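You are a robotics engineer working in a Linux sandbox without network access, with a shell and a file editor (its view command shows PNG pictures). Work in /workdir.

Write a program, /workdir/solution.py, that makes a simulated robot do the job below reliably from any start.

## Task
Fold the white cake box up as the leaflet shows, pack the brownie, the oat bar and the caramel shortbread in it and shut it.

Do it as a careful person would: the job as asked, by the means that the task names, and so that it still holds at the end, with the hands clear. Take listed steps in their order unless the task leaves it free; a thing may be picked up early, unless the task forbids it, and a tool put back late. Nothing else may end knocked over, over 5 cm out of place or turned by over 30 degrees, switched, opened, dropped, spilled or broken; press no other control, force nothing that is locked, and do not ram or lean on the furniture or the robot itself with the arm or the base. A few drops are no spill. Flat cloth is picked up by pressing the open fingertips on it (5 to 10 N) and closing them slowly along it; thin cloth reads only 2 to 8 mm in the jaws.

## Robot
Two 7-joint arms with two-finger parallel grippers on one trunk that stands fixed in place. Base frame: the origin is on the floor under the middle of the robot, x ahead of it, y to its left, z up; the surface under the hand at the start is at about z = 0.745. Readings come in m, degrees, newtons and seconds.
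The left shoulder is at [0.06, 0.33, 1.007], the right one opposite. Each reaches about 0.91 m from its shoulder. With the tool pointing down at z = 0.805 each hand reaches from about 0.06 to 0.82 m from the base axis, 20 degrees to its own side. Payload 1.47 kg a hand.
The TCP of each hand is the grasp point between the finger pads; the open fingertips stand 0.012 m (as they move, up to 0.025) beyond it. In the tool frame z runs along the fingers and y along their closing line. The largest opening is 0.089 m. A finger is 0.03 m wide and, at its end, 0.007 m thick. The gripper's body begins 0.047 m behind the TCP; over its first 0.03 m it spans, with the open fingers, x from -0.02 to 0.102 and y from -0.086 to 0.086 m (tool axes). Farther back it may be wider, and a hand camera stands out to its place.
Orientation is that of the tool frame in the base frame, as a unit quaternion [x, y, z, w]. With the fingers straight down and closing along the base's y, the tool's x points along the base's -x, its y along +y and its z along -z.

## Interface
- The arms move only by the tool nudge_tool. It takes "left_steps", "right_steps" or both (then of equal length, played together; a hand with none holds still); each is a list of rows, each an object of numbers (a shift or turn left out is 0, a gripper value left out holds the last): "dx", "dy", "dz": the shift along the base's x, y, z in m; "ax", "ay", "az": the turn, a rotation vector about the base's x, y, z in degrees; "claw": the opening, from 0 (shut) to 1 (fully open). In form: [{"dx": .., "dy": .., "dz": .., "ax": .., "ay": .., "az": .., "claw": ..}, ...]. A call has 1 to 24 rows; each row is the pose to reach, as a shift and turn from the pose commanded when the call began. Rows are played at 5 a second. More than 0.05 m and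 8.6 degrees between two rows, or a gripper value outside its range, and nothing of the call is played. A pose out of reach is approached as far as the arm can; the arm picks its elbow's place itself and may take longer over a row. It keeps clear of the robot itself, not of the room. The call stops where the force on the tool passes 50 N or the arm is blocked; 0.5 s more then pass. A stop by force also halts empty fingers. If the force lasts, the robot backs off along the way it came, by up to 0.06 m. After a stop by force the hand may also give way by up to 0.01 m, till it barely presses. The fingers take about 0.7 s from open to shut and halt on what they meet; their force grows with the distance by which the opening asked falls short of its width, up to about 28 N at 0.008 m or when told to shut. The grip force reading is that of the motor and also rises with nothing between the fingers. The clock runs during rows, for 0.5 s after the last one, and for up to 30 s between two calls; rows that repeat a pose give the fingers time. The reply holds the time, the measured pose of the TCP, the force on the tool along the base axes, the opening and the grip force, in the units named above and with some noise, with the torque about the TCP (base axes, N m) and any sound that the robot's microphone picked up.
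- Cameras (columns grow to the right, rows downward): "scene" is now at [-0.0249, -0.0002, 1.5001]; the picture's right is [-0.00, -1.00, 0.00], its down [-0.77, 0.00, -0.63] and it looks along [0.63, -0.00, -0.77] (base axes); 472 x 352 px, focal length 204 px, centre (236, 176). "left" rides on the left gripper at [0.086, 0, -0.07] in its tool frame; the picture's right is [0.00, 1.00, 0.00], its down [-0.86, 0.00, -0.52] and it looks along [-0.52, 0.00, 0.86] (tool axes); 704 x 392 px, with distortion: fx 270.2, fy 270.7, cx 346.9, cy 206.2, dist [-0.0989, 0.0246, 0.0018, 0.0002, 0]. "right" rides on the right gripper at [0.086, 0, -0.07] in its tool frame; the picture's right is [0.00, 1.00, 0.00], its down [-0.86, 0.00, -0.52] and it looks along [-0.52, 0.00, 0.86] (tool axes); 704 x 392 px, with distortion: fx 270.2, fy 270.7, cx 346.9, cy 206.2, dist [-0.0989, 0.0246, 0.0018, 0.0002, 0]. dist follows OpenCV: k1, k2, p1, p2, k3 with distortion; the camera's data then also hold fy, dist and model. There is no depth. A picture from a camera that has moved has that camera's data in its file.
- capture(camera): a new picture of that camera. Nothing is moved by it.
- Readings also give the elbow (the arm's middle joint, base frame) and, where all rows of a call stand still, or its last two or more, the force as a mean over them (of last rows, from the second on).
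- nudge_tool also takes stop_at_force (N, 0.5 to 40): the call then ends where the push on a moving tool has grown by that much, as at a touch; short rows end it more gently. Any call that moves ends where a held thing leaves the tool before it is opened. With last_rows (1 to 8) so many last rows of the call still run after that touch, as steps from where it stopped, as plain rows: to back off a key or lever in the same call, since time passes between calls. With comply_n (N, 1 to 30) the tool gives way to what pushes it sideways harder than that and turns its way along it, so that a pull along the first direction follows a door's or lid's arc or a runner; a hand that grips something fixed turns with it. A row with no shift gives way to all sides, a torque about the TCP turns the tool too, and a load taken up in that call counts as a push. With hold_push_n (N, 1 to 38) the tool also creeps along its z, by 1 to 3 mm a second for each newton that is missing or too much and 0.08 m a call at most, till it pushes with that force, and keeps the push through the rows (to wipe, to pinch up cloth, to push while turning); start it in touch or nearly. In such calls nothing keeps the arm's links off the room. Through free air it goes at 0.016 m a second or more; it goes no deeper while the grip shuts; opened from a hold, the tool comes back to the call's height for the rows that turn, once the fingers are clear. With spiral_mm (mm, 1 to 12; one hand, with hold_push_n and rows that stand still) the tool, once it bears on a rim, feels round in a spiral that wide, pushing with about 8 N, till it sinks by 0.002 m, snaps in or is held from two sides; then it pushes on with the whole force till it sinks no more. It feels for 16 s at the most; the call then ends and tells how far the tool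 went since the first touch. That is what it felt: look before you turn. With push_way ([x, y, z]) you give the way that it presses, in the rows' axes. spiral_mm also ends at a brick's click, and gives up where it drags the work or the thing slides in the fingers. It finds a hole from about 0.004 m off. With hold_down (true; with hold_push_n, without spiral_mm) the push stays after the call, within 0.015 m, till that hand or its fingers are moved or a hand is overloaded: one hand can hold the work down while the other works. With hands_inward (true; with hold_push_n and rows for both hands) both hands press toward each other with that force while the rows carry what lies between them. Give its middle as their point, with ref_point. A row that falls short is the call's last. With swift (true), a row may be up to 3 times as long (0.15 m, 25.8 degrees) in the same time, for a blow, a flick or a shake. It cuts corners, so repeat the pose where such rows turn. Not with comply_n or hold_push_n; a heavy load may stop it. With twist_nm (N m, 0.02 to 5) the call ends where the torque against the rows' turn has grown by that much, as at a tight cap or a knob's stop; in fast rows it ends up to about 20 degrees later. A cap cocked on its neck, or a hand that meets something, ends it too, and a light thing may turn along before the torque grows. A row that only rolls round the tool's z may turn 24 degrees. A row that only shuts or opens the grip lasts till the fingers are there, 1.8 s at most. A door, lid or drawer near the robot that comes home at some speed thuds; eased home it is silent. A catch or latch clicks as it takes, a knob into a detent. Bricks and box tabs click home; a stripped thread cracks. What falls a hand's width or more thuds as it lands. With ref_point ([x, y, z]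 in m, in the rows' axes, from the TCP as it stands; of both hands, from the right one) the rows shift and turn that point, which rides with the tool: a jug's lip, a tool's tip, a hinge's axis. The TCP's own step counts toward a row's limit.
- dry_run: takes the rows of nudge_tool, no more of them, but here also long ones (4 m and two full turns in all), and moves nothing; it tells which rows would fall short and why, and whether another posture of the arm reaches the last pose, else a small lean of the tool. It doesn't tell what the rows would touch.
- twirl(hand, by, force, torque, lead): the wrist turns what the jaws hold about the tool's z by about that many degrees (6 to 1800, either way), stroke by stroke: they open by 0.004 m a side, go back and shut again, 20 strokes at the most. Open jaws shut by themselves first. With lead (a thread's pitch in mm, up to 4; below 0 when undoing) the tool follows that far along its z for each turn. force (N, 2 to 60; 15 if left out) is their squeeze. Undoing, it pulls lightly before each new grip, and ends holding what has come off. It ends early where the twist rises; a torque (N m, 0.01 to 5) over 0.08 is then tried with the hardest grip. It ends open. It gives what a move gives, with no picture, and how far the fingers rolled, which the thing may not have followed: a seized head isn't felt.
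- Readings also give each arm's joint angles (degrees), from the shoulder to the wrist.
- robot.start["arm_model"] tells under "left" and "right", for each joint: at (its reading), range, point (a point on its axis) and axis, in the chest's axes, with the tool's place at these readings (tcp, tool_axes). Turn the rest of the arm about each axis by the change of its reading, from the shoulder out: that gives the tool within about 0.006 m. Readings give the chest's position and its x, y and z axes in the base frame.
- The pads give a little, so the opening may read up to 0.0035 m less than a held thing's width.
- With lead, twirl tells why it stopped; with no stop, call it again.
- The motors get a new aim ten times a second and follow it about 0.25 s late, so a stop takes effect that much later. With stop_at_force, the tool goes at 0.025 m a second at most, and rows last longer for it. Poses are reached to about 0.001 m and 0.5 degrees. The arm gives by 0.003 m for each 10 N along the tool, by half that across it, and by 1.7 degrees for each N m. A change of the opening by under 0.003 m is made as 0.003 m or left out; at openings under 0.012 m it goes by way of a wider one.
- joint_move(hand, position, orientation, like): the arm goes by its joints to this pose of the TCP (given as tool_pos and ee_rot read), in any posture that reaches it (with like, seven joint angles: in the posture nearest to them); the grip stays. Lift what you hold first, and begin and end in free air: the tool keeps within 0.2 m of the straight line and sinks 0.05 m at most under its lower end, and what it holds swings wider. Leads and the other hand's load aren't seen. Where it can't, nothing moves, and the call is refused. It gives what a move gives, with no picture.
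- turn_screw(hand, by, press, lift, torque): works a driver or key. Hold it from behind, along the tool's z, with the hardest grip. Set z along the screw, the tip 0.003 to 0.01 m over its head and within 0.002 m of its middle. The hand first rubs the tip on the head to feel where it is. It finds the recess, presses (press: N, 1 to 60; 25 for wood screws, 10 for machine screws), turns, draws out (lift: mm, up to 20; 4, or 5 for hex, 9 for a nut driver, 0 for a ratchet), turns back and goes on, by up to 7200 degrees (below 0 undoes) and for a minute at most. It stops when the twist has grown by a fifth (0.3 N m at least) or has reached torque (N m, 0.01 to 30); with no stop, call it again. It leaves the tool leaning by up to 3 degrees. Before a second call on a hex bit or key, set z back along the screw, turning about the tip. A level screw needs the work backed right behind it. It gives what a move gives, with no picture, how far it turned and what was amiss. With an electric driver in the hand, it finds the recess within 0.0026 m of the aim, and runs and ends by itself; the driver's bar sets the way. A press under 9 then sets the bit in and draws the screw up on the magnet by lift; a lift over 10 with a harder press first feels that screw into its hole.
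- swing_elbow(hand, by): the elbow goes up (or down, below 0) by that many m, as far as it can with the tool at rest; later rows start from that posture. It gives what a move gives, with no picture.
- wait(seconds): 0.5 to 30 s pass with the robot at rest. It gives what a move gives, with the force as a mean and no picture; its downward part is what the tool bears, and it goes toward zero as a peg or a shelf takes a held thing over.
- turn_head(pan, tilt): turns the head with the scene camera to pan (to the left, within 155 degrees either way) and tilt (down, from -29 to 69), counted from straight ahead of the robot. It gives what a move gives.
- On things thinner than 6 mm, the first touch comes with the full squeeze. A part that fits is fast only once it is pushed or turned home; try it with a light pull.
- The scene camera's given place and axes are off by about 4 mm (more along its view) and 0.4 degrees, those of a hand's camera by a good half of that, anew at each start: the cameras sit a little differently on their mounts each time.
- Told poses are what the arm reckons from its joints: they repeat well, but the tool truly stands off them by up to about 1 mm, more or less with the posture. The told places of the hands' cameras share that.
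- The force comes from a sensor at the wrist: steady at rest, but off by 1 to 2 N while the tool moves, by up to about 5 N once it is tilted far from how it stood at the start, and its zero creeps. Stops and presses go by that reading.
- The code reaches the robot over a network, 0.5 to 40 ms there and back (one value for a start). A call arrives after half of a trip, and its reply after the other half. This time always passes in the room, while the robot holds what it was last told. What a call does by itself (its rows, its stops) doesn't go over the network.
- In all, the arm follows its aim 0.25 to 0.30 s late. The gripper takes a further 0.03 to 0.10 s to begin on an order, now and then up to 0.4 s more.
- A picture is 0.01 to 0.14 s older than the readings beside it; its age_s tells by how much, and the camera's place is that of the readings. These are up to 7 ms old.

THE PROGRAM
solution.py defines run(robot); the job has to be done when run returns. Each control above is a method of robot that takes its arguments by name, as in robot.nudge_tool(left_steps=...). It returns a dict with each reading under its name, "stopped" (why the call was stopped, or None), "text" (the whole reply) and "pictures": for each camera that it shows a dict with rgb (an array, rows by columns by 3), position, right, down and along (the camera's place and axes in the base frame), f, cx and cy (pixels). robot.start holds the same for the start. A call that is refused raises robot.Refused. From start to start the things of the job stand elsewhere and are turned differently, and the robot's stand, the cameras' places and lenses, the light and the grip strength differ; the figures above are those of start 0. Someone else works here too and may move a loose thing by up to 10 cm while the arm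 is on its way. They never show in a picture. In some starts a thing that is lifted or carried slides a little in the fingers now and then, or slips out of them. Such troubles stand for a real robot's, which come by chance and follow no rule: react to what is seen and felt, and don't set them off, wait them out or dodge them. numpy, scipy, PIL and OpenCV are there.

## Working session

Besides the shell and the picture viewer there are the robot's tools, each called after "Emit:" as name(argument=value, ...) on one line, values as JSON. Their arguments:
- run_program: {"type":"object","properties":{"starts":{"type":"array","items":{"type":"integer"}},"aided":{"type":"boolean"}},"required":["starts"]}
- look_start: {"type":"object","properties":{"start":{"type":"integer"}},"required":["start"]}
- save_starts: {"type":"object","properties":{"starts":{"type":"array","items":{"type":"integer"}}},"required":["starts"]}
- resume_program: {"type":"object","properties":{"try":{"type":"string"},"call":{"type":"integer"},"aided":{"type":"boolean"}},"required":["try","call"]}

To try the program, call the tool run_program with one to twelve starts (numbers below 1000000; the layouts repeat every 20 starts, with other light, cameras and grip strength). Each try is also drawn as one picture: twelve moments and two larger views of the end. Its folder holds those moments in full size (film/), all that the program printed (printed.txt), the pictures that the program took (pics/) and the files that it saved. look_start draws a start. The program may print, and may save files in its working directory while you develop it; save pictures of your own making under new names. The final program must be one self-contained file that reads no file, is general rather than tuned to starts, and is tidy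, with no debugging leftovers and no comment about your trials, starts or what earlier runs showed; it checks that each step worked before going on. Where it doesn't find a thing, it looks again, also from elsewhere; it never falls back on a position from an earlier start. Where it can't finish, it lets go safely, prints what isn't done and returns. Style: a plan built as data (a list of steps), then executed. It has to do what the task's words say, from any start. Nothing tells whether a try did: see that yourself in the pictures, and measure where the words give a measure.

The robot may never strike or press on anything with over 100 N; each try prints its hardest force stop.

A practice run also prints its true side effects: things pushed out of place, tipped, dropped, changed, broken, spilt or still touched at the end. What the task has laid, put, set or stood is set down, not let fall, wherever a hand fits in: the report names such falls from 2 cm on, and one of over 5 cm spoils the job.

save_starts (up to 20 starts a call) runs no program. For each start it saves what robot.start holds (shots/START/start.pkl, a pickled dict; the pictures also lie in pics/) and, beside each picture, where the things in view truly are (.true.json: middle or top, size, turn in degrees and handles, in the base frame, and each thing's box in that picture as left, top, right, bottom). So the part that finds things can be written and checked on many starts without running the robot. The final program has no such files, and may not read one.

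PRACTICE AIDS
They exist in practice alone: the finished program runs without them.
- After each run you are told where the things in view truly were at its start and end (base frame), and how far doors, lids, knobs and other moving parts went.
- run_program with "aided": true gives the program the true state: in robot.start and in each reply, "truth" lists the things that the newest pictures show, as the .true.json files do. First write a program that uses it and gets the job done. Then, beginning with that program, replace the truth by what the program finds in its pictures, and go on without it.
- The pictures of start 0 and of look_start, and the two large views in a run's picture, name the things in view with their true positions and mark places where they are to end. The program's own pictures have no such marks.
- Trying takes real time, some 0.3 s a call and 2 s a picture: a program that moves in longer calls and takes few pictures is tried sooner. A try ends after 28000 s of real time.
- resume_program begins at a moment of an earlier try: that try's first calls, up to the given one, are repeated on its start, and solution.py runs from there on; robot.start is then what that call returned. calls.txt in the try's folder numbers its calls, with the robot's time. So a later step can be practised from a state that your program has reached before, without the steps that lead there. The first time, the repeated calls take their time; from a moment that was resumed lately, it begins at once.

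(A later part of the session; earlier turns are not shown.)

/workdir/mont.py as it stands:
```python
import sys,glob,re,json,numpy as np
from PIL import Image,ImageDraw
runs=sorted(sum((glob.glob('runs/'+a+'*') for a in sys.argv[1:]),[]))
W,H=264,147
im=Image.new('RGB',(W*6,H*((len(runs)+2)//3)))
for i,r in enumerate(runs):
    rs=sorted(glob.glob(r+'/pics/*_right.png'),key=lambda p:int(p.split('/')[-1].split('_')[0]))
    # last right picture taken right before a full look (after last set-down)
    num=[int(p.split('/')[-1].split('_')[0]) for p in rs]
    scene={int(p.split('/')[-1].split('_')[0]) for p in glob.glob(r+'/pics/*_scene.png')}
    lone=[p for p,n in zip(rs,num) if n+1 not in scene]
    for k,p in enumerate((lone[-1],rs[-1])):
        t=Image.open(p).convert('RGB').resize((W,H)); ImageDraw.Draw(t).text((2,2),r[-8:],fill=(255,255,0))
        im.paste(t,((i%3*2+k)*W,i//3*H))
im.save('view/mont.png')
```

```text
truly, parts that move: white cake box back wall turns from 90 (shut) to 0 (open) degrees: -0 at the start, -0.6 to 90.5 on the way, 90 at the end; white cake box right back ear turns from 90 (shut) to 0 (open) degrees: 0 at the start, -76.9 to 130.7 on the way, 89.6 at the end; white cake box right side turns from 90 (shut) to 0 (open) degrees: -0 at the start, -0 to 160.7 on the way, 89.2 at the end; white cake box left front ear turns from 90 (shut) to 0 (open) degrees: -0 at the start, -78.7 to 157.8 on the way, 89.6 at the end; white cake box left back ear turns from 90 (shut) to 0 (open) degrees: 0 at the start, -78.6 to 155.5 on the way, 89.6 at the end; white cake box left side turns from 90 (shut) to 0 (open) degrees: 0 at the start, 0 to 161.3 on the way, 89.2 at the end; white cake box lid turns from 90 (shut) to 0 (open) degrees: -0 at the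 start, -0.4 to 90.3 on the way, 90.3 at the end; white cake box right lid wing turns from 90 (shut) to 0 (open) degrees: 0 at the start, 0 to 172 on the way, 91.1 at the end
fold the far back ear in: the far back ear stands at 84 degrees
The cakes are packed and the box is shut.

start 804: the program ran to its end; ended at 780 s after 459 calls; force stops 0; side effects: none; picture: runs/095_start804/film.png
truly, at the start (base frame, m): white cake box middle [0.561, 0.169, 0.746], turned 14.0 degrees; brownie middle [0.553, -0.327, 0.765], turned -3.0 degrees; white cake box inside top [0.56, 0.171, 0.748], turned 14.0 degrees; oat bar middle [0.565, -0.238, 0.764], turned -10.0 degrees; caramel shortbread middle [0.577, -0.149, 0.764], turned -5.0 degrees; white cake box left side middle [0.452, 0.142, 0.746], turned to 0.0 degrees (shut 90.0, open 0.0); white cake box left back ear middle [0.424, 0.256, 0.746], turned to 0.0 degrees (shut 90.0, open 0.0); serving slate middle [0.565, -0.238, 0.749], turned -7.0 degrees; white cake box back wall middle [0.532, 0.283, 0.746], turned to -0.0 degrees (shut 90.0, open 0.0); white cake box left front ear middle [0.481, 0.028, 0.746], turned to -0.0 degrees (shut 90.0, open 0.0); white cake box left lid wing middle [0.406, 0.37, 0.746], turned to 0.0 degrees (shut 90.0, open 0.0); white cake box front wall middle [0.589, 0.056, 0.746], turned to -0.0 degrees (shut 90.0, open 0.0); white cake box lid middle [0.505, 0.392, 0.746], turned to 0.0 degrees (shut 90.0, open 0.0); white cake box wall top middle [0.596, 0.028, 0.746], turned to -0.0 degrees (shut 90.0, open 0.0); white cake box right side middle [0.67, 0.197, 0.746], turned to 0.0 degrees (shut 90.0, open 0.0); white cake box right back ear middle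 [0.641, 0.31, 0.746], turned to 0.0 degrees (shut 90.0, open 0.0)
truly, at the end (base frame, m): white cake box middle [0.491, 0.141, 0.746], turned 0.0 degrees; white cake box wall top middle [0.49, 0.053, 0.798], turned to 79.6 degrees (shut 90.0, open 0.0); white cake box lid flap middle [0.49, 0.06, 0.776], turned to 90.0 degrees (shut 90.0, open 0.0); white cake box front wall middle [0.49, 0.049, 0.772], turned to 89.5 degrees (shut 90.0, open 0.0); white cake box inner wall middle [0.49, 0.056, 0.774], turned to 99.5 degrees (shut 90.0, open 0.0); white cake box back wall middle [0.491, 0.233, 0.772], turned to 90.0 degrees (shut 90.0, open 0.0); white cake box right front ear middle [0.548, 0.053, 0.772], turned to 89.6 degrees (shut 90.0, open 0.0); white cake box right back ear middle [0.549, 0.229, 0.772], turned to 89.6 degrees (shut 90.0, open 0.0); white cake box lid middle [0.491, 0.146, 0.797], turned to 90.2 degrees (shut 90.0, open 0.0); white cake box left lid wing middle [0.409, 0.143, 0.777], turned to 90.4 degrees (shut 90.0, open 0.0); white cake box right lid wing middle [0.572, 0.143, 0.777], turned to 90.6 degrees (shut 90.0, open 0.0); white cake box right side middle [0.577, 0.141, 0.772], turned to 89.2 degrees (shut 90.0, open 0.0); white cake box left side middle [0.404, 0.141, 0.772], turned to 89.2 degrees (shut 90.0, open 0.0); serving slate middle [0.565, -0.238, 0.749], turned -7.0 degrees; cake box leaflet middle [0.872, 0.146, 0.878], turned -80.0 degrees
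truly, parts that move: white cake box left side turns from 90 (shut) to 0 (open) degrees: 0 at the start, -0.2 to 161.3 on the way, 89.2 at the end; white cake box left back ear turns from 90 (shut) to 0 (open) degrees: 0 at the start, -78.5 to 156.5 on the way, 89.6 at the end; white cake box back wall turns from 90 (shut) to 0 (open) degrees: -0 at the start, -0.8 to 90.5 on the way, 90 at the end; white cake box left front ear turns from 90 (shut) to 0 (open) degrees: -0 at the start, -78.6 to 156 on the way, 89.6 at the end; white cake box left lid wing turns from 90 (shut) to 0 (open) degrees: 0 at the start, -0.4 to 172 on the way, 90.4 at the end; white cake box front wall turns from 90 (shut) to 0 (open) degrees: -0 at the start, -0.1 to 90.6 on the way, 89.5 at the end; white cake box lid turns from 90 (shut) to 0 (open) degrees: 0 at the start, -0.3 to 90.2 on the way, 90.2 at the end; white cake box wall top turns from 90 (shut) to 0 (open) degrees: -0 at the start, -0 to 81.7 on the way, 79.6 at the end
The cakes are packed and the box is shut.

start 807: the program ran to its end; ended at 800 s after 500 calls; force stops 0; side effects: none; picture: runs/095_start807/film.png
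truly, at the start (base frame, m): white cake box middle [0.448, 0.197, 0.746], turned -15.0 degrees; brownie middle [0.566, -0.061, 0.765], turned -164.0 degrees; white cake box inside top [0.448, 0.198, 0.748], turned -15.0 degrees; oat bar middle [0.585, -0.149, 0.764], turned -171.0 degrees; caramel shortbread middle [0.604, -0.237, 0.764], turned -166.0 degrees; white cake box front wall middle [0.417, 0.084, 0.746], turned to -0.0 degrees (shut 90.0, open 0.0); white cake box wall top middle [0.409, 0.056, 0.746], turned to -0.0 degrees (shut 90.0, open 0.0); white cake box right side middle [0.556, 0.167, 0.746], turned to 0.0 degrees (shut 90.0, open 0.0); white cake box inner wall middle [0.402, 0.028, 0.746], turned to 0.0 degrees (shut 90.0, open 0.0); white cake box right front ear middle [0.525, 0.054, 0.746], turned to -0.0 degrees (shut 90.0, open 0.0); white cake box left side middle [0.34, 0.226, 0.746], turned to 0.0 degrees (shut 90.0, open 0.0); white cake box left front ear middle [0.309, 0.113, 0.746], turned to -0.0 degrees (shut 90.0, open 0.0); serving slate middle [0.585, -0.149, 0.749], turned -168.0 degrees; white cake box back wall middle [0.479, 0.31, 0.746], turned to -0.0 degrees (shut 90.0, open 0.0); white cake box right back ear middle [0.587, 0.279, 0.746], turned to 0.0 degrees (shut 90.0, open 0.0); white cake box left back ear middle [0.371, 0.339, 0.746], turned to 0.0 degrees (shut 90.0, open 0.0)
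truly, at the end (base frame, m): white cake box middle [0.466, 0.151, 0.746], turned 6.0 degrees; white cake box wall top middle [0.475, 0.063, 0.798], turned to 81.7 degrees (shut 90.0, open 0.0); white cake box lid flap middle [0.475, 0.07, 0.776], turned to 90.1 degrees (shut 90.0, open 0.0); white cake box front wall middle [0.476, 0.059, 0.772], turned to 89.5 degrees (shut 90.0, open 0.0); white cake box back wall middle [0.457, 0.242, 0.772], turned to 90.0 degrees (shut 90.0, open 0.0); white cake box inner wall middle [0.475, 0.066, 0.773], turned to 97.4 degrees (shut 90.0, open 0.0); white cake box right front ear middle [0.533, 0.069, 0.772], turned to 89.6 degrees (shut 90.0, open 0.0); white cake box right back ear middle [0.515, 0.245, 0.772], turned to 89.6 degrees (shut 90.0, open 0.0); white cake box lid middle [0.466, 0.155, 0.797], turned to 90.0 degrees (shut 90.0, open 0.0); white cake box right lid wing middle [0.547, 0.161, 0.777], turned to 90.6 degrees (shut 90.0, open 0.0); white cake box right side middle [0.553, 0.16, 0.772], turned to 89.2 degrees (shut 90.0, open 0.0); white cake box left side middle [0.38, 0.142, 0.772], turned to 89.2 degrees (shut 90.0, open 0.0); serving slate middle [0.585, -0.149, 0.749], turned -168.0 degrees; cake box leaflet middle [0.77, 0.255, 0.878], turned -100.0 degrees
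truly, parts that move: white cake box front wall turns from 90 (shut) to 0 (open) degrees: -0 at the start, -0.1 to 90.6 on the way, 89.5 at the end; white cake box wall top turns from 90 (shut) to 0 (open) degrees: -0 at the start, -0 to 83.8 on the way, 81.7 at the end; white cake box right side turns from 90 (shut) to 0 (open) degrees: 0 at the start, 0 to 160.7 on the way, 89.2 at the end; white cake box inner wall turns from 90 (shut) to 0 (open) degrees: 0 at the start, 0 to 125.3 on the way, 97.4 at the end; white cake box right front ear turns from 90 (shut) to 0 (open) degrees: -0 at the start, -76.7 to 90.7 on the way, 89.6 at the end; white cake box left side turns from 90 (shut) to 0 (open) degrees: 0 at the start, -0.1 to 161.2 on the way, 89.2 at the end; white cake box left front ear turns from 90 (shut) to 0 (open) degrees: -0 at the start, -78.4 to 155.8 on the way, 89.6 at the end; white cake box back wall turns from 90 (shut) to 0 (open) degrees: -0 at the start, -0.7 to 90.5 on the way, 90 at the end
The cakes are packed and the box is shut.

start 808: the program ran to its end; ended at 799 s after 493 calls; force stops 0; side effects: none; picture: runs/095_start808/film.png
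truly, at the start (base frame, m): white cake box middle [0.456, 0.067, 0.746], turned 45.0 degrees; brownie middle [0.434, -0.2, 0.765], turned -140.0 degrees; white cake box inside top [0.455, 0.068, 0.748], turned 45.0 degrees; oat bar middle [0.487, -0.273, 0.764], turned -147.0 degrees; caramel shortbread middle [0.54, -0.345, 0.764], turned -142.0 degrees; serving slate middle [0.487, -0.273, 0.749], turned -144.0 degrees; white cake box left side middle [0.377, -0.012, 0.746], turned to 0.0 degrees (shut 90.0, open 0.0); white cake box left back ear middle [0.295, 0.071, 0.746], turned to 0.0 degrees (shut 90.0, open 0.0); white cake box back wall middle [0.374, 0.15, 0.746], turned to -0.0 degrees (shut 90.0, open 0.0); white cake box left front ear middle [0.459, -0.095, 0.746], turned to -0.0 degrees (shut 90.0, open 0.0); white cake box inner wall middle [0.579, -0.057, 0.746], turned to 0.0 degrees (shut 90.0, open 0.0); white cake box front wall middle [0.539, -0.017, 0.746], turned to -0.0 degrees (shut 90.0, open 0.0); white cake box right side middle [0.536, 0.146, 0.746], turned to -0.0 degrees (shut 90.0, open 0.0); white cake box wall top middle [0.559, -0.037, 0.746], turned to -0.0 degrees (shut 90.0, open 0.0); white cake box right back ear middle [0.454, 0.229, 0.746], turned to 0.0 degrees (shut 90.0, open 0.0); white cake box left lid wing middle [0.22, 0.161, 0.746], turned to 0.0 degrees (shut 90.0, open 0.0)
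truly, at the end (base frame, m): white cake box middle [0.434, 0.148, 0.746], turned 1.0 degrees; white cake box wall top middle [0.435, 0.06, 0.798], turned to 78.9 degrees (shut 90.0, open 0.0); white cake box lid flap middle [0.435, 0.067, 0.776], turned to 90.0 degrees (shut 90.0, open 0.0); white cake box front wall middle [0.435, 0.056, 0.772], turned to 89.6 degrees (shut 90.0, open 0.0); white cake box inner wall middle [0.435, 0.063, 0.774], turned to 100.1 degrees (shut 90.0, open 0.0); white cake box back wall middle [0.432, 0.24, 0.772], turned to 90.0 degrees (shut 90.0, open 0.0); white cake box right front ear middle [0.493, 0.061, 0.772], turned to 89.6 degrees (shut 90.0, open 0.0); white cake box right back ear middle [0.49, 0.238, 0.772], turned to 89.6 degrees (shut 90.0, open 0.0); white cake box lid middle [0.433, 0.153, 0.797], turned to 90.2 degrees (shut 90.0, open 0.0); white cake box right lid wing middle [0.515, 0.151, 0.777], turned to 91.0 degrees (shut 90.0, open 0.0); white cake box left lid wing middle [0.352, 0.148, 0.777], turned to 90.4 degrees (shut 90.0, open 0.0); white cake box left side middle [0.347, 0.146, 0.772], turned to 89.2 degrees (shut 90.0, open 0.0); white cake box right side middle [0.52, 0.15, 0.772], turned to 89.2 degrees (shut 90.0, open 0.0); serving slate middle [0.487, -0.273, 0.749], turned -144.0 degrees; cake box leaflet middle [0.768, 0.139, 0.878], turned -75.0 degrees
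truly, parts that move: white cake box left side turns from 90 (shut) to 0 (open) degrees: 0 at the start, 0 to 160.7 on the way, 89.2 at the end; white cake box left back ear turns from 90 (shut) to 0 (open) degrees: 0 at the start, -76.6 to 156.7 on the way, 90 at the end; white cake box back wall turns from 90 (shut) to 0 (open) degrees: -0 at the start, -0.7 to 90.5 on the way, 90 at the end; white cake box left front ear turns from 90 (shut) to 0 (open) degrees: -0 at the start, -76.7 to 157.5 on the way, 89.6 at the end; white cake box inner wall turns from 90 (shut) to 0 (open) degrees: 0 at the start, 0 to 125.6 on the way, 100.1 at the end; white cake box front wall turns from 90 (shut) to 0 (open) degrees: -0 at the start, -0 to 90.6 on the way, 89.6 at the end; white cake box right side turns from 90 (shut) to 0 (open) degrees: -0 at the start, -0 to 160.6 on the way, 89.2 at the end; white cake box wall top turns from 90 (shut) to 0 (open) degrees: -0 at the start, -0 to 81 on the way, 78.9 at the end
The cakes are packed and the box is shut.

start 810: the program ran to its end; ended at 774 s after 471 calls; force stops 0; side effects: none; picture: runs/095_start810/film.png
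truly, at the start (base frame, m): white cake box middle [0.496, -0.081, 0.746], turned 4.0 degrees; brownie middle [0.831, -0.34, 0.765], turned 86.0 degrees; white cake box inside top [0.495, -0.079, 0.748], turned 4.0 degrees; oat bar middle [0.742, -0.327, 0.764], turned 79.0 degrees; caramel shortbread middle [0.653, -0.314, 0.764], turned 84.0 degrees; white cake box back wall middle [0.488, 0.036, 0.746], turned to -0.0 degrees (shut 90.0, open 0.0); white cake box left back ear middle [0.376, 0.028, 0.746], turned to 0.0 degrees (shut 90.0, open 0.0); white cake box lid middle [0.48, 0.148, 0.746], turned to 0.0 degrees (shut 90.0, open 0.0); white cake box left side middle [0.384, -0.089, 0.746], turned to 0.0 degrees (shut 90.0, open 0.0); white cake box right back ear middle [0.599, 0.043, 0.746], turned to 0.0 degrees (shut 90.0, open 0.0); white cake box left lid wing middle [0.378, 0.144, 0.746], turned to 0.0 degrees (shut 90.0, open 0.0); white cake box right side middle [0.607, -0.073, 0.746], turned to 0.0 degrees (shut 90.0, open 0.0); white cake box right lid wing middle [0.581, 0.158, 0.746], turned to 0.0 degrees (shut 90.0, open 0.0); white cake box front wall middle [0.504, -0.198, 0.746], turned to -0.0 degrees (shut 90.0, open 0.0); white cake box left front ear middle [0.392, -0.206, 0.746], turned to -0.0 degrees (shut 90.0, open 0.0); white cake box inner wall middle [0.507, -0.255, 0.746], turned to 0.0 degrees (shut 90.0, open 0.0)
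truly, at the end (base frame, m): white cake box middle [0.492, 0.15, 0.746], turned -3.0 degrees; white cake box wall top middle [0.488, 0.062, 0.798], turned to 82.8 degrees (shut 90.0, open 0.0); white cake box back wall middle [0.496, 0.242, 0.772], turned to 90.0 degrees (shut 90.0, open 0.0); white cake box lid flap middle [0.488, 0.069, 0.776], turned to 89.9 degrees (shut 90.0, open 0.0); white cake box front wall middle [0.488, 0.059, 0.772], turned to 89.5 degrees (shut 90.0, open 0.0); white cake box inner wall middle [0.488, 0.066, 0.773], turned to 96.4 degrees (shut 90.0, open 0.0); white cake box right front ear middle [0.546, 0.059, 0.772], turned to 89.6 degrees (shut 90.0, open 0.0); white cake box right back ear middle [0.555, 0.236, 0.772], turned to 89.6 degrees (shut 90.0, open 0.0); white cake box lid middle [0.492, 0.155, 0.797], turned to 90.3 degrees (shut 90.0, open 0.0); white cake box left lid wing middle [0.41, 0.156, 0.777], turned to 90.3 degrees (shut 90.0, open 0.0); white cake box right lid wing middle [0.573, 0.148, 0.777], turned to 92.3 degrees (shut 90.0, open 0.0); white cake box left side middle [0.405, 0.154, 0.772], turned to 89.2 degrees (shut 90.0, open 0.0); white cake box right side middle [0.579, 0.146, 0.772], turned to 89.2 degrees (shut 90.0, open 0.0); cake box leaflet middle [0.827, 0.136, 0.878], turned -84.0 degrees
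truly, parts that move: white cake box back wall turns from 90 (shut) to 0 (open) degrees: -0 at the start, -0.6 to 90.5 on the way, 90 at the end; white cake box left back ear turns from 90 (shut) to 0 (open) degrees: 0 at the start, -78.8 to 155.3 on the way, 89.6 at the end; white cake box lid turns from 90 (shut) to 0 (open) degrees: 0 at the start, -0.4 to 90.3 on the way, 90.3 at the end; white cake box left side turns from 90 (shut) to 0 (open) degrees: 0 at the start, 0 to 161.3 on the way, 89.2 at the end; white cake box right back ear turns from 90 (shut) to 0 (open) degrees: 0 at the start, -77.2 to 90 on the way, 89.6 at the end; white cake box left lid wing turns from 90 (shut) to 0 (open) degrees: 0 at the start, -0.3 to 172 on the way, 90.3 at the end; white cake box right side turns from 90 (shut) to 0 (open) degrees: 0 at the start, 0 to 160.8 on the way, 89.2 at the end; white cake box right lid wing turns from 90 (shut) to 0 (open) degrees: 0 at the start, 0 to 172 on the way, 92.3 at the end
The cakes are packed and the box is shut.

start 811: the program ran to its end; ended at 790 s after 495 calls; force stops 0; side effects: none; picture: runs/095_start811/film.png
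truly, at the start (base frame, m): white cake box middle [0.521, 0.221, 0.746], turned -7.0 degrees; brownie middle [0.682, -0.188, 0.765], turned 55.0 degrees; white cake box inside top [0.521, 0.222, 0.748], turned -7.0 degrees; oat bar middle [0.611, -0.132, 0.764], turned 48.0 degrees; caramel shortbread middle [0.541, -0.075, 0.764], turned 53.0 degrees; white cake box back wall middle [0.536, 0.337, 0.746], turned to -0.0 degrees (shut 90.0, open 0.0); white cake box right back ear middle [0.647, 0.322, 0.746], turned to 0.0 degrees (shut 90.0, open 0.0); white cake box lid middle [0.551, 0.448, 0.746], turned to 0.0 degrees (shut 90.0, open 0.0); white cake box right side middle [0.632, 0.206, 0.746], turned to 0.0 degrees (shut 90.0, open 0.0); white cake box right lid wing middle [0.652, 0.438, 0.746], turned to 0.0 degrees (shut 90.0, open 0.0); white cake box left back ear middle [0.425, 0.351, 0.746], turned to 0.0 degrees (shut 90.0, open 0.0); cake box leaflet middle [0.839, 0.301, 0.878], turned -84.0 degrees; white cake box left side middle [0.41, 0.235, 0.746], turned to 0.0 degrees (shut 90.0, open 0.0); white cake box left lid wing middle [0.45, 0.465, 0.746], turned to 0.0 degrees (shut 90.0, open 0.0); white cake box front wall middle [0.506, 0.104, 0.746], turned to -0.0 degrees (shut 90.0, open 0.0); white cake box lid flap middle [0.564, 0.555, 0.746], turned to 0.0 degrees (shut 90.0, open 0.0)
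truly, at the end (base frame, m): white cake box middle [0.478, 0.152, 0.746], turned 5.0 degrees; white cake box wall top middle [0.485, 0.064, 0.798], turned to 78.6 degrees (shut 90.0, open 0.0); white cake box back wall middle [0.471, 0.243, 0.772], turned to 90.0 degrees (shut 90.0, open 0.0); white cake box lid flap middle [0.484, 0.071, 0.776], turned to 89.9 degrees (shut 90.0, open 0.0); white cake box front wall middle [0.485, 0.061, 0.772], turned to 89.6 degrees (shut 90.0, open 0.0); white cake box inner wall middle [0.485, 0.068, 0.774], turned to 100.4 degrees (shut 90.0, open 0.0); white cake box right back ear middle [0.529, 0.245, 0.772], turned to 89.6 degrees (shut 90.0, open 0.0); white cake box right front ear middle [0.542, 0.069, 0.772], turned to 89.6 degrees (shut 90.0, open 0.0); white cake box lid middle [0.477, 0.157, 0.797], turned to 90.3 degrees (shut 90.0, open 0.0); white cake box right lid wing middle [0.559, 0.16, 0.777], turned to 92.4 degrees (shut 90.0, open 0.0); white cake box left lid wing middle [0.396, 0.147, 0.777], turned to 90.6 degrees (shut 90.0, open 0.0); white cake box right side middle [0.564, 0.159, 0.772], turned to 89.2 degrees (shut 90.0, open 0.0); white cake box left side middle [0.391, 0.145, 0.772], turned to 89.2 degrees (shut 90.0, open 0.0); serving slate middle [0.611, -0.132, 0.749], turned 51.0 degrees; cake box leaflet middle [0.839, 0.301, 0.878], turned -84.0 degrees
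truly, parts that move: white cake box back wall turns from 90 (shut) to 0 (open) degrees: -0 at the start, -0.7 to 90.5 on the way, 90 at the end; white cake box right back ear turns from 90 (shut) to 0 (open) degrees: 0 at the start, -76.4 to 90 on the way, 89.6 at the end; white cake box lid turns from 90 (shut) to 0 (open) degrees: 0 at the start, -0.4 to 90.3 on the way, 90.3 at the end; white cake box right side turns from 90 (shut) to 0 (open) degrees: 0 at the start, 0 to 160.6 on the way, 89.2 at the end; white cake box right lid wing turns from 90 (shut) to 0 (open) degrees: 0 at the start, 0 to 172 on the way, 92.4 at the end; white cake box left back ear turns from 90 (shut) to 0 (open) degrees: 0 at the start, -78.6 to 156.3 on the way, 89.6 at the end; white cake box left side turns from 90 (shut) to 0 (open) degrees: 0 at the start, -1.2 to 161.2 on the way, 89.2 at the end; white cake box left lid wing turns from 90 (shut) to 0 (open) degrees: 0 at the start, 0 to 172 on the way, 90.6 at the end
The cakes are packed and the box is shut.

start 812: the program ran to its end; ended at 890 s after 561 calls; force stops 0; side effects: none; picture: runs/095_start812/film.png
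truly, at the start (base frame, m): white cake box middle [0.493, 0.122, 0.746], turned 7.0 degrees; brownie middle [0.394, -0.374, 0.765], turned -8.0 degrees; white cake box inside top [0.493, 0.124, 0.748], turned 7.0 degrees; oat bar middle [0.412, -0.286, 0.764], turned -15.0 degrees; caramel shortbread middle [0.43, -0.198, 0.764], turned -10.0 degrees; white cake box left side middle [0.382, 0.108, 0.746], turned to 0.0 degrees (shut 90.0, open 0.0); white cake box left front ear middle [0.397, -0.009, 0.746], turned to -0.0 degrees (shut 90.0, open 0.0); serving slate middle [0.412, -0.286, 0.749], turned -12.0 degrees; white cake box left back ear middle [0.368, 0.224, 0.746], turned to 0.0 degrees (shut 90.0, open 0.0); white cake box front wall middle [0.508, 0.006, 0.746], turned to -0.0 degrees (shut 90.0, open 0.0); white cake box wall top middle [0.512, -0.023, 0.746], turned to -0.0 degrees (shut 90.0, open 0.0); white cake box back wall middle [0.479, 0.238, 0.746], turned to -0.0 degrees (shut 90.0, open 0.0); white cake box inner wall middle [0.515, -0.051, 0.746], turned to 0.0 degrees (shut 90.0, open 0.0); white cake box right side middle [0.605, 0.136, 0.746], turned to 0.0 degrees (shut 90.0, open 0.0); white cake box right front ear middle [0.619, 0.019, 0.746], turned to -0.0 degrees (shut 90.0, open 0.0); white cake box left lid wing middle [0.363, 0.34, 0.746], turned to 0.0 degrees (shut 90.0, open 0.0)
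truly, at the end (base frame, m): white cake box middle [0.447, 0.147, 0.746], turned 3.0 degrees; white cake box wall top middle [0.452, 0.059, 0.798], turned to 78.5 degrees (shut 90.0, open 0.0); white cake box front wall middle [0.452, 0.056, 0.772], turned to 89.6 degrees (shut 90.0, open 0.0); white cake box lid flap middle [0.452, 0.066, 0.775], turned to 89.8 degrees (shut 90.0, open 0.0); white cake box back wall middle [0.442, 0.239, 0.772], turned to 90.0 degrees (shut 90.0, open 0.0); white cake box inner wall middle [0.452, 0.063, 0.774], turned to 100.5 degrees (shut 90.0, open 0.0); white cake box right front ear middle [0.509, 0.062, 0.772], turned to 89.6 degrees (shut 90.0, open 0.0); white cake box right back ear middle [0.501, 0.239, 0.772], turned to 89.6 degrees (shut 90.0, open 0.0); white cake box lid middle [0.447, 0.152, 0.797], turned to 90.4 degrees (shut 90.0, open 0.0); white cake box right lid wing middle [0.529, 0.153, 0.777], turned to 90.1 degrees (shut 90.0, open 0.0); white cake box left side middle [0.361, 0.143, 0.772], turned to 89.2 degrees (shut 90.0, open 0.0); white cake box right side middle [0.534, 0.152, 0.772], turned to 89.2 degrees (shut 90.0, open 0.0); cake box leaflet middle [0.736, 0.197, 0.878], turned -87.0 degrees; serving slate middle [0.412, -0.286, 0.749], turned -12.0 degrees
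truly, parts that move: white cake box left side turns from 90 (shut) to 0 (open) degrees: 0 at the start, 0 to 161.3 on the way, 89.2 at the end; white cake box left front ear turns from 90 (shut) to 0 (open) degrees: -0 at the start, -78.9 to 156.5 on the way, 89.6 at the end; white cake box left back ear turns from 90 (shut) to 0 (open) degrees: 0 at the start, -78.9 to 155.9 on the way, 89.6 at the end; white cake box front wall turns from 90 (shut) to 0 (open) degrees: -0 at the start, -0.1 to 90.6 on the way, 89.6 at the end; white cake box wall top turns from 90 (shut) to 0 (open) degrees: -0 at the start, -0 to 80.7 on the way, 78.5 at the end; white cake box back wall turns from 90 (shut) to 0 (open) degrees: -0 at the start, -0.7 to 90.5 on the way, 90 at the end; white cake box inner wall turns from 90 (shut) to 0 (open) degrees: 0 at the start, 0 to 125.7 on the way, 100.5 at the end; white cake box right side turns from 90 (shut) to 0 (open) degrees: 0 at the start, 0 to 160.7 on the way, 89.2 at the end
lift the lid: the lid stands at 8 degrees
pack the brownie: a pose is out of reach
The cakes are packed and the box is shut.

start 816: the program ran to its end; ended at 790 s after 466 calls; force stops 0; side effects: none; picture: runs/095_start816/film.png
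truly, at the start (base frame, m): white cake box middle [0.509, 0.02, 0.746], turned 9.0 degrees; brownie middle [0.789, -0.193, 0.765], turned 158.0 degrees; white cake box inside top [0.509, 0.022, 0.748], turned 9.0 degrees; oat bar middle [0.749, -0.273, 0.764], turned 151.0 degrees; caramel shortbread middle [0.709, -0.354, 0.764], turned 156.0 degrees; white cake box back wall middle [0.49, 0.136, 0.746], turned to -0.0 degrees (shut 90.0, open 0.0); white cake box left back ear middle [0.379, 0.117, 0.746], turned to 0.0 degrees (shut 90.0, open 0.0); white cake box left side middle [0.398, 0.002, 0.746], turned to -0.0 degrees (shut 90.0, open 0.0); white cake box lid middle [0.471, 0.247, 0.746], turned to 0.0 degrees (shut 90.0, open 0.0); white cake box left lid wing middle [0.37, 0.233, 0.746], turned to 0.0 degrees (shut 90.0, open 0.0); white cake box right back ear middle [0.6, 0.154, 0.746], turned to 0.0 degrees (shut 90.0, open 0.0); white cake box right side middle [0.62, 0.039, 0.746], turned to 0.0 degrees (shut 90.0, open 0.0); white cake box right lid wing middle [0.571, 0.267, 0.746], turned to 0.0 degrees (shut 90.0, open 0.0); white cake box front wall middle [0.528, -0.095, 0.746], turned to -0.0 degrees (shut 90.0, open 0.0); white cake box left front ear middle [0.418, -0.114, 0.746], turned to -0.0 degrees (shut 90.0, open 0.0); white cake box wall top middle [0.533, -0.124, 0.746], turned to -0.0 degrees (shut 90.0, open 0.0)
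truly, at the end (base frame, m): white cake box middle [0.491, 0.145, 0.746], turned 1.0 degrees; white cake box wall top middle [0.493, 0.057, 0.798], turned to 78.1 degrees (shut 90.0, open 0.0); white cake box front wall middle [0.493, 0.053, 0.772], turned to 89.6 degrees (shut 90.0, open 0.0); white cake box inner wall middle [0.493, 0.061, 0.774], turned to 100.9 degrees (shut 90.0, open 0.0); white cake box back wall middle [0.49, 0.237, 0.772], turned to 90.0 degrees (shut 90.0, open 0.0); white cake box lid flap middle [0.493, 0.064, 0.775], turned to 89.6 degrees (shut 90.0, open 0.0); white cake box right front ear middle [0.55, 0.058, 0.772], turned to 89.6 degrees (shut 90.0, open 0.0); white cake box right back ear middle [0.548, 0.234, 0.772], turned to 89.6 degrees (shut 90.0, open 0.0); white cake box lid middle [0.491, 0.15, 0.797], turned to 90.6 degrees (shut 90.0, open 0.0); white cake box left lid wing middle [0.409, 0.146, 0.777], turned to 90.0 degrees (shut 90.0, open 0.0); white cake box right lid wing middle [0.573, 0.148, 0.777], turned to 90.4 degrees (shut 90.0, open 0.0); white cake box right side middle [0.578, 0.146, 0.772], turned to 89.3 degrees (shut 90.0, open 0.0); white cake box left side middle [0.405, 0.144, 0.772], turned to 89.3 degrees (shut 90.0, open 0.0); cake box leaflet middle [0.866, 0.181, 0.878], turned -98.0 degrees; serving slate middle [0.749, -0.273, 0.749], turned 154.0 degrees
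truly, parts that move: white cake box back wall turns from 90 (shut) to 0 (open) degrees: -0 at the start, -0.4 to 90.5 on the way, 90 at the end; white cake box left back ear turns from 90 (shut) to 0 (open) degrees: 0 at the start, -78.8 to 155.2 on the way, 90 at the end; white cake box left side turns from 90 (shut) to 0 (open) degrees: -0 at the start, -0.4 to 161.4 on the way, 89.3 at the end; white cake box lid turns from 90 (shut) to 0 (open) degrees: 0 at the start, -0.5 to 90.6 on the way, 90.6 at the end; white cake box left lid wing turns from 90 (shut) to 0 (open) degrees: 0 at the start, -0.1 to 172 on the way, 90 at the end; white cake box right back ear turns from 90 (shut) to 0 (open) degrees: 0 at the start, -77.4 to 90 on the way, 89.6 at the end; white cake box right side turns from 90 (shut) to 0 (open) degrees: 0 at the start, 0 to 160.9 on the way, 89.3 at the end; white cake box right lid wing turns from 90 (shut) to 0 (open) degrees: 0 at the start, 0 to 172 on the way, 90.4 at the end
The cakes are packed and the box is shut.

start 817: the program ran to its end; ended at 792 s after 497 calls; force stops 0; side effects: none; picture: runs/095_start817/film.png
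truly, at the start (base frame, m): white cake box middle [0.475, 0.293, 0.746], turned -2.0 degrees; brownie middle [0.709, -0.081, 0.765], turned 134.0 degrees; white cake box inside top [0.475, 0.295, 0.748], turned -2.0 degrees; oat bar middle [0.64, -0.139, 0.764], turned 127.0 degrees; caramel shortbread middle [0.571, -0.197, 0.764], turned 132.0 degrees; white cake box left front ear middle [0.359, 0.18, 0.746], turned to -0.0 degrees (shut 90.0, open 0.0); white cake box front wall middle [0.471, 0.176, 0.746], turned to -0.0 degrees (shut 90.0, open 0.0); white cake box wall top middle [0.47, 0.147, 0.746], turned to -0.0 degrees (shut 90.0, open 0.0); white cake box left side middle [0.363, 0.297, 0.746], turned to 0.0 degrees (shut 90.0, open 0.0); white cake box inner wall middle [0.469, 0.119, 0.746], turned to 0.0 degrees (shut 90.0, open 0.0); serving slate middle [0.64, -0.139, 0.749], turned 130.0 degrees; white cake box right front ear middle [0.583, 0.172, 0.746], turned to -0.0 degrees (shut 90.0, open 0.0); white cake box right side middle [0.587, 0.29, 0.746], turned to 0.0 degrees (shut 90.0, open 0.0); white cake box left back ear middle [0.366, 0.414, 0.746], turned to 0.0 degrees (shut 90.0, open 0.0); white cake box back wall middle [0.478, 0.411, 0.746], turned to -0.0 degrees (shut 90.0, open 0.0); white cake box right back ear middle [0.59, 0.407, 0.746], turned to 0.0 degrees (shut 90.0, open 0.0)
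truly, at the end (base frame, m): white cake box middle [0.47, 0.15, 0.746], turned 3.0 degrees; white cake box wall top middle [0.474, 0.062, 0.798], turned to 79.8 degrees (shut 90.0, open 0.0); white cake box front wall middle [0.475, 0.059, 0.772], turned to 89.5 degrees (shut 90.0, open 0.0); white cake box lid flap middle [0.474, 0.069, 0.775], turned to 89.7 degrees (shut 90.0, open 0.0); white cake box inner wall middle [0.474, 0.066, 0.774], turned to 99.3 degrees (shut 90.0, open 0.0); white cake box back wall middle [0.465, 0.242, 0.772], turned to 90.0 degrees (shut 90.0, open 0.0); white cake box right front ear middle [0.532, 0.065, 0.772], turned to 89.6 degrees (shut 90.0, open 0.0); white cake box right back ear middle [0.523, 0.242, 0.772], turned to 89.6 degrees (shut 90.0, open 0.0); white cake box lid middle [0.469, 0.155, 0.797], turned to 90.5 degrees (shut 90.0, open 0.0); white cake box left lid wing middle [0.388, 0.148, 0.777], turned to 92.3 degrees (shut 90.0, open 0.0); white cake box right lid wing middle [0.551, 0.157, 0.777], turned to 92.0 degrees (shut 90.0, open 0.0); white cake box left side middle [0.383, 0.146, 0.772], turned to 89.2 degrees (shut 90.0, open 0.0); white cake box right side middle [0.556, 0.155, 0.772], turned to 89.2 degrees (shut 90.0, open 0.0); serving slate middle [0.64, -0.139, 0.749], turned 130.0 degrees; cake box leaflet middle [0.778, 0.294, 0.878], turned -97.0 degrees
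truly, parts that move: white cake box left front ear turns from 90 (shut) to 0 (open) degrees: -0 at the start, -78.8 to 157.9 on the way, 89.6 at the end; white cake box front wall turns from 90 (shut) to 0 (open) degrees: -0 at the start, -0.1 to 90.6 on the way, 89.5 at the end; white cake box wall top turns from 90 (shut) to 0 (open) degrees: -0 at the start, -0 to 82.1 on the way, 79.8 at the end; white cake box left side turns from 90 (shut) to 0 (open) degrees: 0 at the start, 0 to 161.4 on the way, 89.2 at the end; white cake box inner wall turns from 90 (shut) to 0 (open) degrees: 0 at the start, 0 to 125.2 on the way, 99.3 at the end; white cake box right front ear turns from 90 (shut) to 0 (open) degrees: -0 at the start, -77.7 to 90.5 on the way, 89.6 at the end; white cake box right side turns from 90 (shut) to 0 (open) degrees: 0 at the start, 0 to 161 on the way, 89.2 at the end; white cake box left back ear turns from 90 (shut) to 0 (open) degrees: 0 at the start, -78.9 to 156.2 on the way, 89.6 at the end
The cakes are packed and the box is shut.

start 830: the program ran to its end; ended at 799 s after 471 calls; force stops 0; side effects: none; picture: runs/095_start830/film.png
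truly, at the start (base frame, m): white cake box middle [0.496, -0.081, 0.746], turned 4.0 degrees; brownie middle [0.832, -0.34, 0.765], turned 86.0 degrees; white cake box inside top [0.495, -0.079, 0.748], turned 4.0 degrees; oat bar middle [0.743, -0.327, 0.764], turned 79.0 degrees; caramel shortbread middle [0.653, -0.314, 0.764], turned 84.0 degrees; white cake box left back ear middle [0.376, 0.028, 0.746], turned to 0.0 degrees (shut 90.0, open 0.0); white cake box left front ear middle [0.392, -0.206, 0.746], turned to -0.0 degrees (shut 90.0, open 0.0); white cake box left lid wing middle [0.378, 0.144, 0.746], turned to 0.0 degrees (shut 90.0, open 0.0); white cake box back wall middle [0.488, 0.036, 0.746], turned to -0.0 degrees (shut 90.0, open 0.0); white cake box left side middle [0.384, -0.089, 0.746], turned to 0.0 degrees (shut 90.0, open 0.0); white cake box lid middle [0.48, 0.148, 0.746], turned to 0.0 degrees (shut 90.0, open 0.0); white cake box inner wall middle [0.508, -0.255, 0.746], turned to 0.0 degrees (shut 90.0, open 0.0); white cake box wall top middle [0.506, -0.227, 0.746], turned to -0.0 degrees (shut 90.0, open 0.0); white cake box front wall middle [0.504, -0.198, 0.746], turned to -0.0 degrees (shut 90.0, open 0.0); white cake box right back ear middle [0.599, 0.043, 0.746], turned to 0.0 degrees (shut 90.0, open 0.0); white cake box right lid wing middle [0.581, 0.158, 0.746], turned to 0.0 degrees (shut 90.0, open 0.0)
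truly, at the end (base frame, m): white cake box middle [0.484, 0.159, 0.746], turned -1.0 degrees; white cake box wall top middle [0.483, 0.07, 0.798], turned to 79.9 degrees (shut 90.0, open 0.0); white cake box front wall middle [0.483, 0.067, 0.772], turned to 89.5 degrees (shut 90.0, open 0.0); white cake box lid flap middle [0.483, 0.078, 0.775], turned to 89.8 degrees (shut 90.0, open 0.0); white cake box inner wall middle [0.483, 0.074, 0.774], turned to 99.1 degrees (shut 90.0, open 0.0); white cake box back wall middle [0.485, 0.25, 0.772], turned to 90.0 degrees (shut 90.0, open 0.0); white cake box right front ear middle [0.54, 0.07, 0.772], turned to 89.6 degrees (shut 90.0, open 0.0); white cake box right back ear middle [0.544, 0.246, 0.772], turned to 89.6 degrees (shut 90.0, open 0.0); white cake box lid middle [0.484, 0.164, 0.797], turned to 90.4 degrees (shut 90.0, open 0.0); white cake box left lid wing middle [0.402, 0.162, 0.777], turned to 90.5 degrees (shut 90.0, open 0.0); white cake box right lid wing middle [0.566, 0.159, 0.777], turned to 90.5 degrees (shut 90.0, open 0.0); white cake box right side middle [0.571, 0.158, 0.772], turned to 89.2 degrees (shut 90.0, open 0.0); white cake box left side middle [0.397, 0.16, 0.772], turned to 89.2 degrees (shut 90.0, open 0.0); cake box leaflet middle [0.827, 0.136, 0.878], turned -84.0 degrees
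truly, parts that move: white cake box left back ear turns from 90 (shut) to 0 (open) degrees: 0 at the start, -78.1 to 157.4 on the way, 89.6 at the end; white cake box left front ear turns from 90 (shut) to 0 (open) degrees: -0 at the start, -78.2 to 156 on the way, 89.8 at the end; white cake box left lid wing turns from 90 (shut) to 0 (open) degrees: 0 at the start, 0 to 172 on the way, 90.5 at the end; white cake box back wall turns from 90 (shut) to 0 (open) degrees: -0 at the start, -0.6 to 90.5 on the way, 90 at the end; white cake box left side turns from 90 (shut) to 0 (open) degrees: 0 at the start, 0 to 161.1 on the way, 89.2 at the end; white cake box lid turns from 90 (shut) to 0 (open) degrees: 0 at the start, -0.3 to 90.4 on the way, 90.4 at the end; white cake box inner wall turns from 90 (shut) to 0 (open) degrees: 0 at the start, 0 to 126 on the way, 99.1 at the end; white cake box wall top turns from 90 (shut) to 0 (open) degrees: -0 at the start, -0 to 82.1 on the way, 79.9 at the end
The cakes are packed and the box is shut.
```

```bash
cd /workdir; python3 mont.py 095_; cmp solution.py /tmp/final_d.py && cmp solution.py runs/095_start812/solution.py && echo same; cat src/i_pack.py
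```

```text
same
# ---------------------------------------------------------------- packing

# The cake's size between the jaws, the play on each side, and the hand's shift, lean and twist on the cake.
Grip = namedtuple("Grip", "size play shift lean twist")
VANTAGES = [Aim(np.array([x, y, 985.0]), turn("y", -lean) * down(0), OPEN)
            for x, y, lean in ((600, -200, 26), (520, -200, 0), (560, 30, 12), (700, -260, 30))]


def on_cake(cake, grip, width, height=0.0):
    """The aim that holds a cake at a place (x, y, bottom, yaw), with the fingertips 7 mm above its bottom."""
    heading = turn("z", cake[3] + grip.twist)
    rotation = heading * turn("y", -grip.lean) * down(0)
    tips = cake[:3] + heading.apply([grip.shift, 0, 7 + 15 * cs(grip.lean)[1] + height])
    return Aim(tips - rotation.apply(UP * tip_reach(grip.size)), rotation, width)


def in_box(job, name, y=None, bottom=CARD):
    """A cake's place in the box, or a place on its way there."""
    (x, slot_y), yaw = CAKES[name].slot, CAKES[name].yaw
    return np.r_[place((x, slot_y if y is None else y, bottom), *job.pose), job.box["yaw"] + yaw]


def clearance(job, name, points):
    """How far each point lies from the nearest other cake."""
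    return np.min([np.full(len(points), 500.0)] + [gaps(points, *at[[0, 1, 3]], *CAKES[other][:2])
                                                   for other, at in job.cakes.items() if other != name], axis=0)


def seek_cake(job, name):
    job.travel("right", shifted(job.aims["right"], UP * max(900 - job.aims["right"].position[2], 0)))
    for least, vantage in product((0.55, 0.4), VANTAGES):
        job.travel("right", vantage)
        job.unwind()
        if job.look_for(name, (620, -50), 350, least):
            return
    raise Trouble(f"the {name} is not found")


def usable(job, name, grip):
    """Whether the fingers have room for a grip and the arm reaches it."""
    cake = job.cakes[name]
    tips, knuckles = (place(patch(grip.shift - 16, grip.shift + 16, -half, half), *cake[:2], cake[3] + grip.twist)
                      for half in grip.size / 2 + grip.play + np.array([9, 16]))
    inside = gaps(knuckles, *job.pose, 173, 173) < 0
    return ((inside.all() or not inside.any()) and clearance(job, name, tips).min() > 0
            and all(stretch("right", on_cake(cake, grip, 0, height)) < 632 for height in (0, 70)))


def choose_grip(job, name, across):
    """The roomiest, most central and most upright grip across one of these sizes that is usable, or None."""
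    kind, cake = CAKES[name], job.cakes[name]
    away = azimuth(cake[:2] - SHOULDER["right"][:2])
    twists = sorted((0, 90, 180, 270), key=lambda twist: -cs(cake[3] + twist - away)[0])
    grips = (Grip(kind.length if twist % 180 else kind.width, play, shift, lean, twist)
             for play, shift, lean, twist in product((8, 4.5), (0, 12, -12), (0, 8, 16, 22, 30), twists))
    return next((grip for grip in grips if grip.size in across and usable(job, name, grip)), None)


def detour(job, name, grip, start, goal):
    """The place by way of which a cake is best carried so that it does not pass over the others."""
    def cost(via):
        legs = [(np.linspace(a[:3], b[:3], 20), np.linalg.norm((a - b)[:2])) for a, b in ((start, via), (via, goal))]
        return sum(length * (1 + np.maximum(60 - clearance(job, name, points), 0).mean() / 4) for points, length in legs)

    vias = [start + (*far * cs(way), 0, 0) for far in (50, 100, 150) for way in range(0, 360, 20)]
    return min([start] + [via for via in vias if via[0] > job.table.edge + 70 and job.local(via[:3])[1] < -165
                          and stretch("right", on_cake(via, grip, 0)) < 632], key=cost)


def carry(job, name, grip, places, step, **options):
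    """Take the held cake through places."""
    way = [on_cake(cake, grip, job.aims["right"].width) for cake in places]
    ended = job.travel("right", *way, step=step, carrying=True, **options)
    if not job.holding():
        raise Trouble(f"the {name} has slipped out of the fingers")
    if ended:
        raise Trouble(f"the {name} meets something on its way")


def see_again(job, name, cake):
    """A cake's place now, of its like turns in the one nearest to that of an earlier place."""
    if not job.look_for(name, cake, 110):
        raise Trouble(f"the {name} is no longer there")
    now, period = job.cakes[name], 90 if CAKES[name].length == CAKES[name].width else 180
    now[3] = cake[3] + (now[3] - cake[3] + period / 2) % period - period / 2
    return now


def approach(job, name, across):
    """Bring the open fingers down close over a cake, which may be moved meanwhile. Gives its place, the grip and the opening."""
    for _ in range(5):
        aimed, grip = job.cakes[name], choose_grip(job, name, across)
        if not grip:
            raise Trouble(f"the fingers cannot get at the {name}")
        opening = min(grip.size + 2 * grip.play, OPEN)
        job.travel("right", on_cake(aimed, grip, opening, 70))
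        cake = see_again(job, name, aimed)
        if np.linalg.norm(cake - aimed) < 12 and usable(job, name, grip._replace(play=grip.play - 2)):
            job.go("right", [on_cake(cake, grip, opening, 30)])
            if np.linalg.norm((see_again(job, name, cake) - cake)[:2]) < 8:
                job.cakes[name] = cake
                return cake, grip, opening
            job.go("right", [on_cake(cake, grip, opening, 70)])
    raise Trouble(f"the {name} does not lie still")


def pick(job, name, across):
    """Grip a cake lightly and lift it over the others. Gives the grip."""
    cake, grip, opening = approach(job, name, across)
    if job.go("right", [on_cake(cake, grip, opening)], 5, stop_at_force=5):
        raise Trouble(f"the fingers meet something beside the {name}")
    width = grip.size - CAKES[name].squeeze
    for _ in range(3):
        job.grip("right", grip.size + 8, grip.size + 4, grip.size + 4)
        job.grip("right", *[width] * 5)
        force = job.reply["right_grasp_force"]
        if 1.3 < force < 6:
            carry(job, name, grip, [cake + (0, 0, z, 0) for z in (4, 10, 33)], 10)
            return grip
        width += np.clip((force - 3) / 2, -1.2, 1.5)
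    raise Trouble(f"the {name} is not felt between the fingers")


def set_down(job, name, grip, cake):
    carry(job, name, grip, [cake + (0, 0, 32, 0)], 15)
    carry(job, name, grip, [cake - (0, 0, 0.5, 0)], 4, stop_at_force=9)
    job.grip("right", *grip.size + np.array([3, 7, 7]))
    job.go("right", [on_cake(cake, grip, grip.size + 7, 30)], 8)
    job.go("right", [on_cake(cake, grip, grip.size + 16, 90)])
    if not job.look_for(name, cake, 60):
        raise Trouble(f"the {name} is not where it was set down")


def packed(job, name):
    """Whether a cake lies in the box, clear of the lid's flaps and of the places of the cakes to come."""
    kind, cake = CAKES[name], job.cakes[name]
    points = place(patch(-kind.length / 2, kind.length / 2, -kind.width / 2, kind.width / 2), *cake[[0, 1, 3]])
    return gaps(points, *job.pose, 154, 160).max() < 0 and all(
        gaps(points, *in_box(job, other)[[0, 1, 3]], *CAKES[other][:2]).min() > 0 for other in later(name))


def pack(job, name):
    """Take a cake from where it lies and set it down in its place in the box."""
    kind = CAKES[name]
    seek_cake(job, name)
    job.look()
    if packed(job, name):
        return
    if not choose_grip(job, name, [kind.width]) and job.vacated is not None:
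        grip = pick(job, name, [kind.width, min(kind.length, 75)])
        set_down(job, name, grip, np.r_[job.vacated[:3], job.cakes[name][3]])
    grip = pick(job, name, [kind.width])
    origin = job.cakes[name]
    placing = grip._replace(twist=0)
    try:
        if job.local(origin[:3])[1] < -140:
            gate = in_box(job, name, -165, 41)
            carry(job, name, grip, [detour(job, name, grip, origin + (0, 0, 33, 0), gate)], 20)
            carry(job, name, placing, [gate, in_box(job, name, -160, 68)], 20)
        else:
            carry(job, name, grip, [origin + (0, 0, 66, 0)], 20)
        job.look()
        carry(job, name, placing, [in_box(job, name, bottom=68)], 15)
        set_down(job, name, placing, in_box(job, name))
    except Trouble:
        if job.holding():
            job.go("right", [shifted(job.aims["right"], UP * max(85 - job.tip("right")[2], 0))], 15)
            carry(job, name, grip, [origin + (0, 0, 70, 0)], 20)
            set_down(job, name, grip, origin)
        raise
    if origin[2] == TABLE + SLATE:
        job.vacated = origin
    job.look()
    if not packed(job, name):
        raise Trouble(f"the {name} does not lie in its place")
```

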